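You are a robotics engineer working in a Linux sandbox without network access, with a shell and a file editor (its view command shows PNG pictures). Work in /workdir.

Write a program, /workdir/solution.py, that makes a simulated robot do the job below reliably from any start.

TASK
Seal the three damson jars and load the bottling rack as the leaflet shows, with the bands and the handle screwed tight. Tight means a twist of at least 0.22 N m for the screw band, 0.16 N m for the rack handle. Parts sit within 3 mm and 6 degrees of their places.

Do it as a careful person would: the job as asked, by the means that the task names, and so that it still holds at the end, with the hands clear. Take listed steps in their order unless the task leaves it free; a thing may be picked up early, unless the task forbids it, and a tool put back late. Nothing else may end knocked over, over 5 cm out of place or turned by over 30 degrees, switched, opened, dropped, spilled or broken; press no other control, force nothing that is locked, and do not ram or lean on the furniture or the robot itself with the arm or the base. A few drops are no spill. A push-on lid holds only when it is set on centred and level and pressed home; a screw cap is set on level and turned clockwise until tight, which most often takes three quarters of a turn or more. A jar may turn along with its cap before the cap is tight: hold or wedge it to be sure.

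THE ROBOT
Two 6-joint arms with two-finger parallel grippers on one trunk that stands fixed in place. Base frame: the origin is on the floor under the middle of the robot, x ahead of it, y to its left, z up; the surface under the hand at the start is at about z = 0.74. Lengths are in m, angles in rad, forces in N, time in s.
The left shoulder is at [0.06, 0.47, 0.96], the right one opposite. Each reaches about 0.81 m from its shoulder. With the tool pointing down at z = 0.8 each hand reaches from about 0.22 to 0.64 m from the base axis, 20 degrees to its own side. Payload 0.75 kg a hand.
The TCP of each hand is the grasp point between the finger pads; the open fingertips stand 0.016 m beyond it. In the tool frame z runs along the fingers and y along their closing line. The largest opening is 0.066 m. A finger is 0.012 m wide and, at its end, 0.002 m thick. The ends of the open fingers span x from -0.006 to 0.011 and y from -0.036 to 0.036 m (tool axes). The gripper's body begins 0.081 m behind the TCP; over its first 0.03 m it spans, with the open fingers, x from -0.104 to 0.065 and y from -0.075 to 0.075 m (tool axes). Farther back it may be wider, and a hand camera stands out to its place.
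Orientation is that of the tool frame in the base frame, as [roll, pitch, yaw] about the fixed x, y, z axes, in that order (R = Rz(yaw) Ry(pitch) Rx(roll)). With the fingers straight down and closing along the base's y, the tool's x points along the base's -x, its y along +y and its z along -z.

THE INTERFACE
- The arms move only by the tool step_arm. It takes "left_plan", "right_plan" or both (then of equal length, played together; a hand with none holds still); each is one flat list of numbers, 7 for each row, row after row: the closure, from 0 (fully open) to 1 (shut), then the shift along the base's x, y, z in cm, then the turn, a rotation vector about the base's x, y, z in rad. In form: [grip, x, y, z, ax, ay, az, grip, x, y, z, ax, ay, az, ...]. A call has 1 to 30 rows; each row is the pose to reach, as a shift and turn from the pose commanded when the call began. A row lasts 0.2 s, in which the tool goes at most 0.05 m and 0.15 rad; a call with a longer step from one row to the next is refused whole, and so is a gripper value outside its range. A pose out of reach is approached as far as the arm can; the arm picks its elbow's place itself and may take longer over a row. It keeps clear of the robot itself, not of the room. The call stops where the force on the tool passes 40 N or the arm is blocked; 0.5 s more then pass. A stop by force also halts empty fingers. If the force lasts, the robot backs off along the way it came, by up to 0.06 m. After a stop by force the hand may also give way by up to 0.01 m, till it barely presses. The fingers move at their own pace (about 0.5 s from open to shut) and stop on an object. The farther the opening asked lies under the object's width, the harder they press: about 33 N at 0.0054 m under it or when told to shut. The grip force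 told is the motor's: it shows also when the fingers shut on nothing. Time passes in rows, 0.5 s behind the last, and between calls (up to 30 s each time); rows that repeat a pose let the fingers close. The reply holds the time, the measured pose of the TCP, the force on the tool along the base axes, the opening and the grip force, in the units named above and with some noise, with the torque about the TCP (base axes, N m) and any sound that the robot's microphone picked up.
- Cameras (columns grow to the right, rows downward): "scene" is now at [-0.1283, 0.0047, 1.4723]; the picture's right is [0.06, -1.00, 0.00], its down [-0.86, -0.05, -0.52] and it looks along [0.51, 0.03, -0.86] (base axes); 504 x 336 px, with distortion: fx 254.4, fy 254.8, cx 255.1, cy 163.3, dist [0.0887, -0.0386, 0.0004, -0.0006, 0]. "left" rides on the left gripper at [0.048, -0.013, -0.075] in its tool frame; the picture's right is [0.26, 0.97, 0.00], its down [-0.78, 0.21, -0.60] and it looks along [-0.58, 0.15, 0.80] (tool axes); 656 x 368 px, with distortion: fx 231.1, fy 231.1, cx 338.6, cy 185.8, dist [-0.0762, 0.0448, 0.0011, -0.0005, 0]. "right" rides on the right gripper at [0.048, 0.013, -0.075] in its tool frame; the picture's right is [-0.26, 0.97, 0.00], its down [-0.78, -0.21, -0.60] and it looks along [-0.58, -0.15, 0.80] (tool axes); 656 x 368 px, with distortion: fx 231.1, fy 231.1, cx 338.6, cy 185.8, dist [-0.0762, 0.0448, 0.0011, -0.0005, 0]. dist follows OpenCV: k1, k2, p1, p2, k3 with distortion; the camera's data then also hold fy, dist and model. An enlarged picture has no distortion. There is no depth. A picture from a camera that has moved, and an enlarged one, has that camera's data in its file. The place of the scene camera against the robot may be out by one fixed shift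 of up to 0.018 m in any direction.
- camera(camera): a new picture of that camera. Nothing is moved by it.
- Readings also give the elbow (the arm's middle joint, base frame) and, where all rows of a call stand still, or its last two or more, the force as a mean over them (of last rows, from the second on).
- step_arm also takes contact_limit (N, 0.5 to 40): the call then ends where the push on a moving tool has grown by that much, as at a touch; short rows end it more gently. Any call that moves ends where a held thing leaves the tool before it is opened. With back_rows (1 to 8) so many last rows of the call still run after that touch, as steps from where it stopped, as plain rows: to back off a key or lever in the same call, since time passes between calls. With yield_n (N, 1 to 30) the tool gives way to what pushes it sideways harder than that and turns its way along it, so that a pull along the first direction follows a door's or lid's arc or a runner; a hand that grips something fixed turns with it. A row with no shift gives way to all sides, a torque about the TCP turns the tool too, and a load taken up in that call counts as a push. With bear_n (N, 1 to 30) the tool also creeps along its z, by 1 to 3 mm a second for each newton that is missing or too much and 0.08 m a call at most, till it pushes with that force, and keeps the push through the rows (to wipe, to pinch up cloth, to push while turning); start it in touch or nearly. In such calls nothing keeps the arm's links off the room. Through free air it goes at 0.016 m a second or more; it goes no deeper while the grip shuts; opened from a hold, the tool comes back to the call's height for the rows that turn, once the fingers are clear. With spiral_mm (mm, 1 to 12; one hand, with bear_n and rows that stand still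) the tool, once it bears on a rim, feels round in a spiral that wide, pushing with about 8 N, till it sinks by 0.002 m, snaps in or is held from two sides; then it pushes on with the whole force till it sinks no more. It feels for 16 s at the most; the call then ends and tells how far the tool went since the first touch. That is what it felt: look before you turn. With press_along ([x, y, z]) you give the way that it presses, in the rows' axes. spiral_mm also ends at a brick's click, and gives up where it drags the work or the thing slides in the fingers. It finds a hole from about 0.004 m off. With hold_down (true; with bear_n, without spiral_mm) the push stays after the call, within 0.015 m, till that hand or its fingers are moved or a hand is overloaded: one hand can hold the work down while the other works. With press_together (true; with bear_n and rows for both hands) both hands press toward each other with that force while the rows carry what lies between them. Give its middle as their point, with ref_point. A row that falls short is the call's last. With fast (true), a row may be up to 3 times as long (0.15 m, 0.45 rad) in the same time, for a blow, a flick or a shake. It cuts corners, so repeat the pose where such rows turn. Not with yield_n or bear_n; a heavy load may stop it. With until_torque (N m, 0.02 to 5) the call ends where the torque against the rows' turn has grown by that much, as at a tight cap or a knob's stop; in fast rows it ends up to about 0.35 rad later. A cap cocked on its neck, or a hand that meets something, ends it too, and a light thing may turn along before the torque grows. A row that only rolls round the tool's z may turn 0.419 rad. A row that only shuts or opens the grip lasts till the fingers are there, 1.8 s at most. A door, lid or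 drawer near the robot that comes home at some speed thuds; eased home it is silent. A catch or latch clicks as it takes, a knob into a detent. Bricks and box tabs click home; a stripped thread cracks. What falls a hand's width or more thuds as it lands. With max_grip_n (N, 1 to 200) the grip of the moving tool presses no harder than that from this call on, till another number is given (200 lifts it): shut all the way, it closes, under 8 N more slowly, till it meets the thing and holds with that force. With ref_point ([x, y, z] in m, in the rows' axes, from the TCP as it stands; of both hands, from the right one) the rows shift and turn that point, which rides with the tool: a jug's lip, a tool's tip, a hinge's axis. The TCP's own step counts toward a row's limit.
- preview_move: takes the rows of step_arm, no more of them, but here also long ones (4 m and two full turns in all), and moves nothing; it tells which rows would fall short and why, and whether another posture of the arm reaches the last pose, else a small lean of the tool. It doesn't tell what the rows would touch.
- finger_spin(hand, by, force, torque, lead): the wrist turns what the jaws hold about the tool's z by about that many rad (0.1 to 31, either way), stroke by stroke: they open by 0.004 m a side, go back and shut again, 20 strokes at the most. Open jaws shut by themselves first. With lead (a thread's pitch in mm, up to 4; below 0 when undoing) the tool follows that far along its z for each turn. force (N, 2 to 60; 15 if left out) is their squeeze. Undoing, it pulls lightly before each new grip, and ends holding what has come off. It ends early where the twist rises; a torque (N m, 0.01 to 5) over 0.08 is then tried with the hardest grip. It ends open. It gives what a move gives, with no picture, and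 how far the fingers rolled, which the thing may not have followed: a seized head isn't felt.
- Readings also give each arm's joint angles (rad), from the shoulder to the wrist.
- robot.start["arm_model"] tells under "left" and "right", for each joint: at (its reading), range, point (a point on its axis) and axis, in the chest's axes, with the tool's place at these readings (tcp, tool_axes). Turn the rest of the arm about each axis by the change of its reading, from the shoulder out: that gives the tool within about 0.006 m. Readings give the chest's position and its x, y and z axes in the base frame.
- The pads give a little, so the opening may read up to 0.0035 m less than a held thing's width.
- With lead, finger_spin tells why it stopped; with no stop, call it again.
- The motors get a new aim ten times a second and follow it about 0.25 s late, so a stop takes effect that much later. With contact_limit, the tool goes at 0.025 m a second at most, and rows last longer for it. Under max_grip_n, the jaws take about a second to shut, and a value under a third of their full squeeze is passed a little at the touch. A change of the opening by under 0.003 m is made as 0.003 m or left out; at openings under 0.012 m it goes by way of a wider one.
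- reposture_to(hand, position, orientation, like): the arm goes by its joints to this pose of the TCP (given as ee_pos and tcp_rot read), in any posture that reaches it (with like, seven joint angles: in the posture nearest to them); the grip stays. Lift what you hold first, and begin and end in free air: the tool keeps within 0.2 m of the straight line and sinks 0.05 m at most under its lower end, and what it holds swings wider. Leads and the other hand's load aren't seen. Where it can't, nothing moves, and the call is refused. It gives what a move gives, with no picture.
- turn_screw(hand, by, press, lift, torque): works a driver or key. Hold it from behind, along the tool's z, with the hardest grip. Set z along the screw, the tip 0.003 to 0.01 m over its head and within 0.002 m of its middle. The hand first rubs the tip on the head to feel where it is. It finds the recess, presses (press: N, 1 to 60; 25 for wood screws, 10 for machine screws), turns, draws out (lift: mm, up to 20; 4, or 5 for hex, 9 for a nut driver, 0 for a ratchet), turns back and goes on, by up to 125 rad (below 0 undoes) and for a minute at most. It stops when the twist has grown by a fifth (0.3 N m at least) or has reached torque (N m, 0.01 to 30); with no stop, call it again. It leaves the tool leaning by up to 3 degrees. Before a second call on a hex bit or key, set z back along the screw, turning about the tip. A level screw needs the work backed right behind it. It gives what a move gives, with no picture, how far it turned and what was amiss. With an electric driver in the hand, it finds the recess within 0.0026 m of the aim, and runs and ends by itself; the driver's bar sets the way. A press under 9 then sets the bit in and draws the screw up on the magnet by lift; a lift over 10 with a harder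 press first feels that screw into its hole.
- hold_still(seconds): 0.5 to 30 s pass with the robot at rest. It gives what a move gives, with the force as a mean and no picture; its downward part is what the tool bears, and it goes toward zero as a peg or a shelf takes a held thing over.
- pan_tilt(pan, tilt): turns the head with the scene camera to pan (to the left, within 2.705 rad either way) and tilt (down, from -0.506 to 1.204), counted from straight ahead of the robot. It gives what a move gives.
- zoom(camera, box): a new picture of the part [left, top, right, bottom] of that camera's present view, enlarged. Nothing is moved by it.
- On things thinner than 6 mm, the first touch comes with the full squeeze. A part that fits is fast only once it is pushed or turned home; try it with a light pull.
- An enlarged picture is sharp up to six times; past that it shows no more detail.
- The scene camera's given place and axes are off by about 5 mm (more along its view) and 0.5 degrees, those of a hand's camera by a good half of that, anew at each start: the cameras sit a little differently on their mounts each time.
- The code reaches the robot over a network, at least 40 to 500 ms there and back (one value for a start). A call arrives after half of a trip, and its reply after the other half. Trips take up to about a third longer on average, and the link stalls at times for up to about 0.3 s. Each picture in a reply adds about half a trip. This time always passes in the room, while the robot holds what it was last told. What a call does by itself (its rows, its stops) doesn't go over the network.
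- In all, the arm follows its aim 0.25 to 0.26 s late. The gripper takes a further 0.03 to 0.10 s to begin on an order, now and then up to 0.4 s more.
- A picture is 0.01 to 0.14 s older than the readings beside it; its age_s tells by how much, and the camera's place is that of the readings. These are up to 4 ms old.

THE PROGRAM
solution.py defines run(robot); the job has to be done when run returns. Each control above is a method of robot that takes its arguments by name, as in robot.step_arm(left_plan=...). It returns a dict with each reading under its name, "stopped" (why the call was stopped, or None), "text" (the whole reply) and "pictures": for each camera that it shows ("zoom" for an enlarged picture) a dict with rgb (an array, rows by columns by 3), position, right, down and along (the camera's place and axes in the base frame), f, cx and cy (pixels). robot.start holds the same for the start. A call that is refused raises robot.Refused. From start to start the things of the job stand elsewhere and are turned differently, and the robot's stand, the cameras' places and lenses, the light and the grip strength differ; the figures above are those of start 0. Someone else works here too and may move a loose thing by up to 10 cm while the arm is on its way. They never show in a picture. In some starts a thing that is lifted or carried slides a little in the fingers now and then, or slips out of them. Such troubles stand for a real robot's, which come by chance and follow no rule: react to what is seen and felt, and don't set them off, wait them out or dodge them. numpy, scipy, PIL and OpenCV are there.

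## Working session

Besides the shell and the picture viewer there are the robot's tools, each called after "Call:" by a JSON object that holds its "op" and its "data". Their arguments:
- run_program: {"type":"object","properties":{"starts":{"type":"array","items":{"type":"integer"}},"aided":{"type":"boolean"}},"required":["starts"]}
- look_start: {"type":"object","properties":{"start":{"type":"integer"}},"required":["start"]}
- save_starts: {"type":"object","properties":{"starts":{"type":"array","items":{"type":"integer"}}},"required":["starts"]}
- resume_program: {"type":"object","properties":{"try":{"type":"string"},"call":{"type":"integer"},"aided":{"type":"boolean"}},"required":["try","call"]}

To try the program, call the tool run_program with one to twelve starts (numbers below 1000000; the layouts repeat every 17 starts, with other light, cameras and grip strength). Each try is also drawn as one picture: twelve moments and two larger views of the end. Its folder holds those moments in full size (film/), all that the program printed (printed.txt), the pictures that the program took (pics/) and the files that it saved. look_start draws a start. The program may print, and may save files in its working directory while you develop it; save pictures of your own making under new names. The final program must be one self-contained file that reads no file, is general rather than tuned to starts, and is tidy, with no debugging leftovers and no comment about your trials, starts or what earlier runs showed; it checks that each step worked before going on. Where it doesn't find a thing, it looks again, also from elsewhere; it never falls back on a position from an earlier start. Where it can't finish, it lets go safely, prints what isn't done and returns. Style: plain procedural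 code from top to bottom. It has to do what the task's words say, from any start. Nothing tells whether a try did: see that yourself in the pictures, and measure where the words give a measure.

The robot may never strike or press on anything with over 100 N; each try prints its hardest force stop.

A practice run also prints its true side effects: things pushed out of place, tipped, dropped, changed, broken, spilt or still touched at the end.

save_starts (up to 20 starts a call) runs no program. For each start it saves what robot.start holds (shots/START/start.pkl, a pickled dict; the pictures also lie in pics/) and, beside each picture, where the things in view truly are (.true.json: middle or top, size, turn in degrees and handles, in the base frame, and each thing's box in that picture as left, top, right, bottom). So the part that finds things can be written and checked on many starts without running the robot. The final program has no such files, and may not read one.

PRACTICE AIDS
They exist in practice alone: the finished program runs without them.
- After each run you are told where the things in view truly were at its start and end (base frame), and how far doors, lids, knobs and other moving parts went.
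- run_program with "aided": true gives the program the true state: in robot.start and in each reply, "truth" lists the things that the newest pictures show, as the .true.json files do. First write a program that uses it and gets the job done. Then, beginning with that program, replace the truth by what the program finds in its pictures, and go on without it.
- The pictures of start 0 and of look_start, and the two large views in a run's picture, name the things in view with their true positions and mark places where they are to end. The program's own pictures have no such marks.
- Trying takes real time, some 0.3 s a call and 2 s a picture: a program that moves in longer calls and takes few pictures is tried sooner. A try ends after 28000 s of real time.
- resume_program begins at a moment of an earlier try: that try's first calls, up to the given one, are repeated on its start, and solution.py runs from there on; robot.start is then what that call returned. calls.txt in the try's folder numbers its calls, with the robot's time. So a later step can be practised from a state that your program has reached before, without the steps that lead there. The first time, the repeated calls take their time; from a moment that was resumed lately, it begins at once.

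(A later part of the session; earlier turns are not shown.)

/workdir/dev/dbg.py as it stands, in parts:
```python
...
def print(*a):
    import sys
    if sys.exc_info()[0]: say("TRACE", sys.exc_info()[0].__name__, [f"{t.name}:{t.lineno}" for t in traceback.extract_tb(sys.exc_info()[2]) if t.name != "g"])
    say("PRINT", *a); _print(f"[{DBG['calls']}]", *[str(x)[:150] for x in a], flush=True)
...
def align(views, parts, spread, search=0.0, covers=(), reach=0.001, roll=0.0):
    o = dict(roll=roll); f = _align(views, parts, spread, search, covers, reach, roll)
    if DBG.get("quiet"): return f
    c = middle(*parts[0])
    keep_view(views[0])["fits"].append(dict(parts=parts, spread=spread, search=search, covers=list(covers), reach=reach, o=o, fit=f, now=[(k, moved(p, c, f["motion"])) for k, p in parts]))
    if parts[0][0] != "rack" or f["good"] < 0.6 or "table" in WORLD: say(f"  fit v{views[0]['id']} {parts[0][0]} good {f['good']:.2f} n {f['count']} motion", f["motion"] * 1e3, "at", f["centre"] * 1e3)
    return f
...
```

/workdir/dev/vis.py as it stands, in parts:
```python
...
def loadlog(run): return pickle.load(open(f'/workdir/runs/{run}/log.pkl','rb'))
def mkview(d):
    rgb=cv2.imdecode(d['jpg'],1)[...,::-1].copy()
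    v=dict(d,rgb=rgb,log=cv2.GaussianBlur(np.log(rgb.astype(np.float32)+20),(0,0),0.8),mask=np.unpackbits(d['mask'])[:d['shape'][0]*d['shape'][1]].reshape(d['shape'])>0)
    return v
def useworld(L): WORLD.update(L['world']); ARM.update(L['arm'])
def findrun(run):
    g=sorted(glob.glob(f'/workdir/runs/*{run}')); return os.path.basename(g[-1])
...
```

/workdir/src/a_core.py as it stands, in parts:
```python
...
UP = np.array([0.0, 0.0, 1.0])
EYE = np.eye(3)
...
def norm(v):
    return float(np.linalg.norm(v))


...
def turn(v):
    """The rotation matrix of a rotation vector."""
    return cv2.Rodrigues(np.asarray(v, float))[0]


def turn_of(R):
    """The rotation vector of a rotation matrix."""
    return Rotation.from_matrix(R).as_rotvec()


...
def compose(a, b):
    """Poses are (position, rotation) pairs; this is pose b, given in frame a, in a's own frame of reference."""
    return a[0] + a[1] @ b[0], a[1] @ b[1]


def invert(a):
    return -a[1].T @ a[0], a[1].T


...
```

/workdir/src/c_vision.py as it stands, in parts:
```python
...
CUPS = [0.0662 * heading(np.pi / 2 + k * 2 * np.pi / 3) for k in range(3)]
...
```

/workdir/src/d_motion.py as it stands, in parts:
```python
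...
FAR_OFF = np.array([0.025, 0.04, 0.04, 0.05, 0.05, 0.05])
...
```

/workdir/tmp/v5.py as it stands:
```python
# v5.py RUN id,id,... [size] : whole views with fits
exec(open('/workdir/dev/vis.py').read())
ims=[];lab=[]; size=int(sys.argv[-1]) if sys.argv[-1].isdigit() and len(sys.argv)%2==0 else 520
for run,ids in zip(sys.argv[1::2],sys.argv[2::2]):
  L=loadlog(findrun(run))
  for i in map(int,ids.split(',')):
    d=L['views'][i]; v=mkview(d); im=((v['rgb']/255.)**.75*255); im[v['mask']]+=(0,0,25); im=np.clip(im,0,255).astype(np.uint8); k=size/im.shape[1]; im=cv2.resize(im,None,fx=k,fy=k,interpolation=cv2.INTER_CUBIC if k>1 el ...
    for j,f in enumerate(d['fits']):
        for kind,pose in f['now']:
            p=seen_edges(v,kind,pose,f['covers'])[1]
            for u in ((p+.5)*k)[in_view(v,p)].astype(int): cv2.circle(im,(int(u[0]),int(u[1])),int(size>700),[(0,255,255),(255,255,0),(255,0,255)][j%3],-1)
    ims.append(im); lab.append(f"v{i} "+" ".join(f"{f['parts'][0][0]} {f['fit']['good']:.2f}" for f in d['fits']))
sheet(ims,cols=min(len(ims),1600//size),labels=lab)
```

```bash
cd /workdir && cat > tmp/k3.py <<'EOF'
# stack fits: rack-first, top-only, compared with truth offsets
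exec(open('/workdir/dev/vis.py').read())
N={"bottling rack": "rack", "damson jar": "jar", "rubber ring": "ring", "glass lid": "lid", "screw band": "band"}
rows=[]
for run in sys.argv[1:]:
    L=loadlog(findrun(run)); useworld(L); last={}; rackT=None
    for d in L['views']:
        for t in d.get('truth') or []:
            if t['name']=='bottling rack': rackT=t
        if 'hand' not in d: continue
        for f in d['fits']:
            ks=[k for k,_ in f['parts']]
            if 'spread' not in f or f['spread'][:3]!=[0.004,0.004,0.0015] or ks[0] in('rack','handle'): continue
            v=mkview(d); parts=dict(f['parts']); cov=f['covers']; rack=[p for k,p in cov if k=='rack'][0]
            T={N[t['name']]:np.array(t['centre']) for t in d['truth'] if t['name'] in N and norm((np.array(t['centre'])+L['world']['d']-parts['jar'][0])[:2])<0.025 and t['centre'][2]<0.84}
            if 'jar' not in T: continue
            r=align([v],[('rack',rack)],[0.004,0.004,0.0015,0.004,0.004,0.02],0.012,[c for c in cov if c[0]!='rack']+f['parts'],0.0007)
            rel=T['jar']-np.array(rackT['centre']); rel[2]=0
            ch=compose(r['pose'],invert(rack)); true=r['pose'][0]+turn(turn_of(ch[1])*[1,1,0])@(rel+0.004*UP)
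            top='lid' if 'lid' in ks else 'ring' if 'ring' in ks else 'jar'; z={'jar':0,'ring':.084,'lid':.0868}
            foot=lambda fit,k,h=.088: fit['pose'][0]+fit['pose'][1][:,2]*(h-z[k])-h*UP
            old=foot(f['fit'],ks[0])
            if top=='jar':
                cup=min((r['pose'][0]+r['pose'][1]@(c+.004*UP) for c in CUPS),key=lambda c:norm(c-true))
                n=align([v],[('jar',(cup,EYE))],[.001,.001,.0004,.002,.002,.02],0,[(k,compose(ch,p)) if k=='rack' else (k,p) for k,p in cov],0.0012)
            else: n=align([v],[(top,parts[top])],[0.004,0.004,0.0015,0.004,0.004,0.02],0.012,cov,0.0007)
            print(run[-3:],d['id'],top,'rack g%.2f n%d'%(r['good'],r['count']),(r['motion'][:3]*1e3).round(0),'| old g%.2f'%f['fit']['good'],((old-true)*1e3).round(1),'| new g%.2f n%d'%(n['good'],n['count']),((foot(n,top)-true)*1e3).round(1),flush=True)
EOF
(python3 tmp/k3.py 035_start102 035_start103 035_start118 035_start111 > tmp/o1.txt &  python3 tmp/k3.py 035_start106 035_start113 035_start117 > tmp/o2.txt; wait); cat tmp/o1.txt tmp/o2.txt | grep " jar "; cat tmp/o1.txt tmp/o2.txt | grep " ring " | awk 'NR%3==0';  cat tmp/o1.txt tmp/o2.txt | grep " lid " | awk 'NR%3==0'
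```

```text
102 38 jar rack g0.89 n122 [-1. -1.  1.] | old g0.55 [ 1.3  0.2 -0.9] | new g0.53 n478 [ 1.   0.1 -0.5]
102 42 jar rack g0.85 n253 [-1. -0.  0.] | old g0.53 [0.2 0.1 0.9] | new g0.32 n437 [-0.9 -0.6 -0.5]
102 46 jar rack g0.71 n235 [-0. -0. -0.] | old g0.62 [ 0.6 -0.   0.2] | new g0.64 n481 [ 0.7  0.  -0. ]
103 46 jar rack g0.84 n175 [ 0. -1. -1.] | old g0.60 [ 0.4 -0.5  0.3] | new g0.60 n462 [ 0.5 -0.4  0.1]
103 50 jar rack g0.89 n179 [ 0. -0. -0.] | old g0.69 [-0.2 -0.2  0.8] | new g0.66 n463 [-0.2 -0.2  0.6]
103 66 jar rack g0.89 n280 [-1. -1.  0.] | old g0.55 [ 0.5 -0.6  0.8] | new g0.30 n459 [-0.3 -2.5 -0.4]
118 38 jar rack g0.90 n100 [-1. -1. -0.] | old g0.60 [ 1.6  0.7 -1. ] | new g0.53 n548 [ 0.9  0.2 -0.4]
118 42 jar rack g0.89 n222 [ 0. -1. -1.] | old g0.52 [ 0.2 -0.   1.2] | new g0.49 n452 [0.2 0.1 0.5]
118 46 jar rack g0.24 n68 [2. 2. 1.] | old g0.60 [-1.9 -3.5 -1.6] | new g0.20 n602 [ 0.4  0.3 -0.4]
111 43 jar rack g0.93 n79 [ 1.  0. -0.] | old g0.61 [-0.1 -0.9  0. ] | new g0.62 n582 [ 0.1 -0.8 -0.2]
111 47 jar rack g0.75 n313 [ 0. -0. -0.] | old g0.49 [ 0.6  0.4 -0. ] | new g0.49 n448 [0.6 0.5 0. ]
111 51 jar rack g0.88 n175 [-0.  1. -0.] | old g0.57 [ 0.8 -0.3  0.5] | new g0.55 n481 [ 0.9 -0.3  0.4]
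106 38 jar rack g0.88 n165 [ 0. -1. -2.] | old g0.59 [1.5 0.7 2.3] | new g0.26 n535 [0.3 0.9 0.6]
106 42 jar rack g0.78 n312 [-1.  0.  1.] | old g0.46 [ 1.3  0.5 -0.9] | new g0.27 n487 [-0.8  1.5 -0. ]
106 58 jar rack g0.84 n183 [-2.  0. -0.] | old g0.53 [-0.4 -0.4  1. ] | new g0.52 n551 [-0.3  0.   0.8]
113 58 jar rack g0.80 n44 [-3.  2. -0.] | old g0.52 [ 1.8 -2.8  0.5] | new g0.19 n590 [ 0.1 -0.2  0.3]
113 62 jar rack g0.82 n305 [-1. -1.  0.] | old g0.46 [ 0.4 -0.7  0.5] | new g0.26 n567 [-1.2 -0.4  0.3]
113 66 jar rack g0.72 n336 [-1. -1. -1.] | old g0.56 [ 0.2 -0.   0.4] | new g0.41 n534 [-0.6 -0.5 -0.2]
117 38 jar rack g0.68 n165 [-0.  1. -2.] | old g0.54 [-0.9 -1.2  1. ] | new g0.24 n484 [-1.   0.8  0.9]
117 42 jar rack g0.80 n347 [-1.  0. -0.] | old g0.53 [ 0.1 -1.1  0.3] | new g0.30 n496 [-1.9 -0.2 -0.2]
117 53 jar rack g0.83 n260 [-2.  0. -0.] | old g0.58 [-0.2 -0.4  0.3] | new g0.56 n550 [-0.1 -0.4  0.2]
102 62 ring rack g0.88 n170 [-1. -0. -0.] | old g0.45 [-0.1  0.   0. ] | new g0.65 n182 [-0.4  0.2  0.1]
103 82 ring rack g0.90 n146 [-1. -1.  1.] | old g0.42 [ 0.7 -0.3 -0.5] | new g0.67 n208 [ 0.6 -0.2 -0.5]
103 95 ring rack g0.86 n174 [-1. -2. -1.] | old g0.50 [0.1 0.4 0.4] | new g0.70 n168 [0.  0.4 0.6]
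118 54 ring rack g0.83 n243 [ 0. -0. -1.] | old g0.51 [ 0.7 -0.5 -0.1] | new g0.68 n184 [0.8 0.5 0.7]
111 74 ring rack g0.86 n164 [-0. -0. -0.] | old g0.35 [ 1.8 -3.5  1. ] | new g0.59 n184 [0.3 0.2 1. ]
111 87 ring rack g0.84 n138 [ 0. -1. -1.] | old g0.43 [ 2.1 -2.7  0.2] | new g0.66 n186 [0.5 0.5 0.9]
111 90 ring rack g0.92 n126 [ 1. -1. -1.] | old g0.42 [ 0.7 -3.2 -0.2] | new g0.65 n188 [-0.8  0.   0.6]
111 93 ring rack g0.84 n159 [ 0. -1.  1.] | old g0.41 [ 1.1 -3.4 -2.1] | new g0.67 n154 [-0.5 -0.2 -1.4]
111 101 ring rack g0.87 n156 [ 1. -1. -1.] | old g0.36 [ 0.2 -2.1 -0.4] | new g0.60 n139 [-0.9  0.1  0.4]
111 118 ring rack g0.77 n151 [ 1.  1. -1.] | old g0.39 [-0.2 -1.4  2.7] | new g0.65 n228 [-0.1 -1.3  1.9]
106 75 ring rack g0.89 n191 [0. 0. 0.] | old g0.44 [ 2.3 -0.9  0.2] | new g0.71 n190 [0.1 0.1 1.3]
106 78 ring rack g0.87 n202 [0. 0. 1.] | old g0.45 [ 2.5 -1.1 -0.1] | new g0.70 n190 [ 0.1 -0.2  0.8]
106 81 ring rack g0.82 n217 [0. 0. 1.] | old g0.44 [ 1.6 -1.3 -0.1] | new g0.70 n185 [-0.7 -0.3  0.9]
106 87 ring rack g0.75 n244 [-1. -0.  0.] | old g0.41 [-3.2  3.6  1.2] | new g0.68 n159 [-1.   1.2  0.7]
106 90 ring rack g0.74 n241 [-1.  0.  0.] | old g0.40 [-2.7  2.7  0.7] | new g0.72 n212 [-0.5  0.4  0.2]
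106 93 ring rack g0.75 n239 [-1.  0.  0.] | old g0.42 [-2.7  2.7  0.8] | new g0.72 n206 [-0.5  0.3  0.4]
106 96 ring rack g0.71 n244 [-1.  0.  0.] | old g0.43 [-2.7  2.6  0.6] | new g0.72 n212 [-0.6  0.2  0.2]
106 99 ring rack g0.77 n245 [-1.  0.  0.] | old g0.43 [-3.4  2.8  0.7] | new g0.71 n204 [-1.2  0.3  0.2]
106 111 ring rack g0.94 n211 [0. 0. 0.] | old g0.41 [-0.2 -2.  -0.6] | new g0.62 n197 [ 0.5 -0.1  1.4]
113 158 ring rack g0.85 n157 [0. 0. 1.] | old g0.38 [ 2.3 -3.2  0.3] | new g0.64 n156 [-0.5 -1.2  1.2]
113 161 ring rack g0.87 n154 [0. 0. 1.] | old g0.38 [ 2.8 -2.6  0.3] | new g0.67 n162 [ 0.  -0.5  1.2]
113 164 ring rack g0.91 n151 [0. 0. 1.] | old g0.41 [ 3.1 -3.3  0.6] | new g0.69 n157 [ 0.4 -1.1  1.2]
113 167 ring rack g0.92 n147 [-0.  0.  1.] | old g0.43 [ 3.2 -3.2  0.3] | new g0.73 n175 [ 0.4 -1.2  1.2]
113 194 ring rack g0.84 n144 [ 0. -1. -0.] | old g0.32 [ 2.8 -3.1 -0.6] | new g0.56 n174 [-0.  -1.2  0.1]
113 207 ring rack g0.76 n371 [-0. -0. -0.] | old g0.39 [ 2.7 -1.9  0.1] | new g0.63 n193 [-0.1  0.2  1.2]
117 61 ring rack g0.79 n227 [-1. -0. -0.] | old g0.35 [1.  1.2 2.3] | new g0.60 n185 [-0.2 -0.1  0.1]
117 77 ring rack g0.78 n205 [-1.  0. -1.] | old g0.54 [ 0.5 -0.5 -0.1] | new g0.65 n147 [-0.8 -0.6  2.5]
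102 92 lid rack g0.73 n338 [-2.  1.  1.] | old g0.57 [ 0.9 -0.3 -1.1] | new g0.80 n90 [ 1.   0.4 -0.3]
103 100 lid rack g0.98 n59 [-1.  1.  0.] | old g0.67 [ 0.5  0.3 -0.4] | new g0.91 n145 [ 0.4  0.3 -0.4]
103 181 lid rack g0.83 n264 [-2. -1. -0.] | old g0.47 [-4.8  0.9 -1.1] | new g0.69 n116 [-6.9  3.4  1.6]
103 184 lid rack g0.75 n269 [-2. -1.  0.] | old g0.50 [-5.5  1.6 -0.7] | new g0.61 n110 [-6.6  4.   3.1]
103 187 lid rack g0.76 n261 [-2. -1.  0.] | old g0.48 [-5.7  1.6 -0.6] | new g0.62 n111 [-6.9  4.2  3.5]
103 190 lid rack g0.73 n259 [-2. -1.  0.] | old g0.49 [-5.6  1.7 -0.3] | new g0.65 n113 [-7.   4.4  3.9]
103 198 lid rack g0.85 n192 [-2. -1. -0.] | old g0.41 [-7.3  2.9  3.2] | new g0.65 n105 [-8.2  4.8  4.1]
103 201 lid rack g0.79 n178 [-2. -1. -0.] | old g0.42 [-7.7  3.6  2.6] | new g0.62 n103 [-8.6  5.4  3.2]
103 204 lid rack g0.80 n166 [-2. -1.  0.] | old g0.41 [-6.7  2.1  2.9] | new g0.59 n106 [-8.3  4.   4.8]
118 72 lid rack g0.72 n334 [ 1.  0. -1.] | old g0.45 [ 0.7 -0.9 -0.9] | new g0.89 n79 [ 1.2 -0.3 -1. ]
118 85 lid rack g0.66 n202 [ 0. -0.  0.] | old g0.69 [0.1 0.4 0.8] | new g0.85 n71 [ 0.2 -0.5 -0.3]
118 88 lid rack g0.75 n175 [ 0. -1.  0.] | old g0.49 [-0.7 -3.3 -0.1] | new g0.73 n66 [ 1.1 -1.  -5.2]
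113 213 lid rack g0.86 n140 [-0. -1. -1.] | old g0.56 [ 0.2  0.8 -0.8] | new g0.67 n113 [-0.6  0.2  1.3]
113 225 lid rack g0.82 n206 [-2.  0. -1.] | old g0.56 [-0.2  0.1  0.8] | new g0.84 n108 [ 0.1 -1.   1.3]
113 237 lid rack g0.82 n236 [-2.  1.  0.] | old g0.59 [ 0.9 -0.6 -1.9] | new g0.95 n89 [-0.5  0.7  1. ]
117 83 lid rack g0.88 n153 [0. 0. 1.] | old g0.44 [ 3.  -0.9 -4. ] | new g0.83 n166 [ 1.4  0.6 -0.1]
117 86 lid rack g0.89 n148 [0. 0. 1.] | old g0.46 [ 0.2 -2.1 -1.3] | new g0.87 n166 [ 1.5  0.4 -0.3]
117 89 lid rack g0.83 n182 [ 0.  1. -0.] | old g0.48 [ 2.2 -3.  -2.3] | new g0.82 n109 [ 1.2 -0.1  0.4]
117 92 lid rack g0.87 n129 [-0. -0. -0.] | old g0.50 [ 2.1 -3.  -4.3] | new g0.87 n114 [ 1.2  0.2 -1.2]
117 100 lid rack g0.76 n203 [0. 1. 0.] | old g0.47 [ 3.8 -2.7 -6.1] | new g0.81 n78 [-1.8 -0.2 -4.8]
117 103 lid rack g0.79 n180 [ 0.  0. -0.] | old g0.47 [ 0.4 -1.  -0.6] | new g0.95 n73 [-0.1 -0.   1.5]
117 128 lid rack g0.86 n207 [-3.  0. -0.] | old g0.65 [ 0.4 -0.2 -1.9] | new g0.66 n93 [-0.2 -0.1 -1.4]
117 131 lid rack g0.85 n190 [-3. -0. -0.] | old g0.48 [-5.6  6.5 -4.8] | new g0.59 n91 [-6.4  3.8 -4. ]
```

```bash
cd /workdir
awk '{n=substr($1,2)+0; if(n>=807&&n<=920) print}' runs/035_start117/debug.txt | grep -E "PLAN|gripped|PRINT|band good|over" | cut -c1-140 | tail -22; python3 tmp/v5.py 035_start117 133,135,137,139 400
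```

```text
[865]   fit v129 band good 0.65 n 231 motion [-0.   0.  -0.   3.2 -7.2 -5.4] at [317.6 190.5 871.4]
[867]   over [ 2.  -1.5 22.4]
[868]   over [ 1.7 -1.  19.7]
[869]   over [ 1.1 -0.5 19.7]
[872]   fit v130 band good 0.60 n 232 motion [  0.1   0.   -0.    9.2   0.7 -33.5] at [311.2 196.1 867.4]
[872]   fit v130 band good 0.60 n 233 motion [  0.1   0.    0.4   7.7   3.2 -10.3] at [311.2 196.1 867.5]
[881]   over [ 1.   0.5 21.8]
[882]   over [ 1.4  0.9 19.5]
[883]   over [ 1.3  0.9 19.4]
[886]   fit v131 band good 0.53 n 226 motion [  -0.1   -0.2   -1.4   33.   -36.7 -136.2] at [309.8 196.2 866.5]
[886]   fit v131 band good 0.51 n 227 motion [ -0.1  -0.3  -0.9 -11.4 -27.6 -52.9] at [309.8 196.2 866.5]
[891]   over [-0.7 -1.1 21.6]
[892]   over [-1.  -0.4 17.8]
[893]   over [-0.8 -0.1 17.7]
[896]   fit v132 band good 0.27 n 223 motion [ -0.3   3.8   3.5  21.5 -37.6 -71.3] at [310.7 196.6 878.2]
[896]   fit v132 band good 0.37 n 268 motion [-0.  -0.1  0.1  4.5 -7.5  2.7] at [311.4 194.5 879.1]
[896] TRACE RuntimeError ['load:2153', 'make_move:2131', 'put_in:1974', 'look_over:1877', 'check_grip:1812']
[896] PRINT Trying again: the band is not in the fingers as it was.
[914]   fit v133 band good 0.62 n 26 motion [ 4.7 -7.3  0.   0.4  4.1  0. ] at [337.7  82.8 751.5]
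[916]   fit v134 band good 0.27 n 219 motion [ -1.2   3.4   2.8  25.3 -33.5   7. ] at [469.8 343.3 802.3]
[916]   fit v134 band good 0.31 n 261 motion [ -0.2  -0.   -0.5 -10.2 -14.3  35.7] at [471.3 340.8 801.6]
[916] PRINT Trying again: the band is not in the fingers as it was.
```

View /workdir/tmp/a.png

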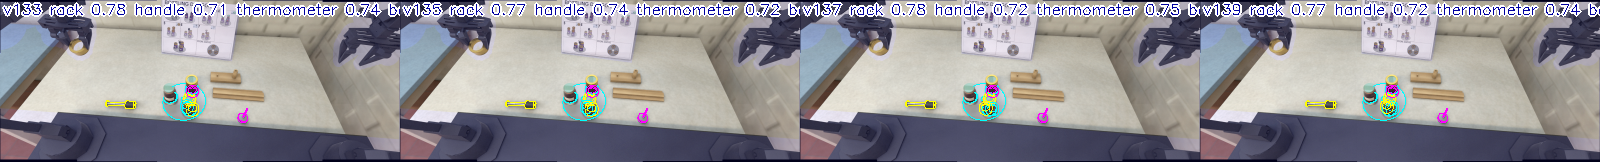

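```bash
cd /workdir && python3 tmp/v5.py 035_start117 129,132,134 530
```

```text
(no output)
```

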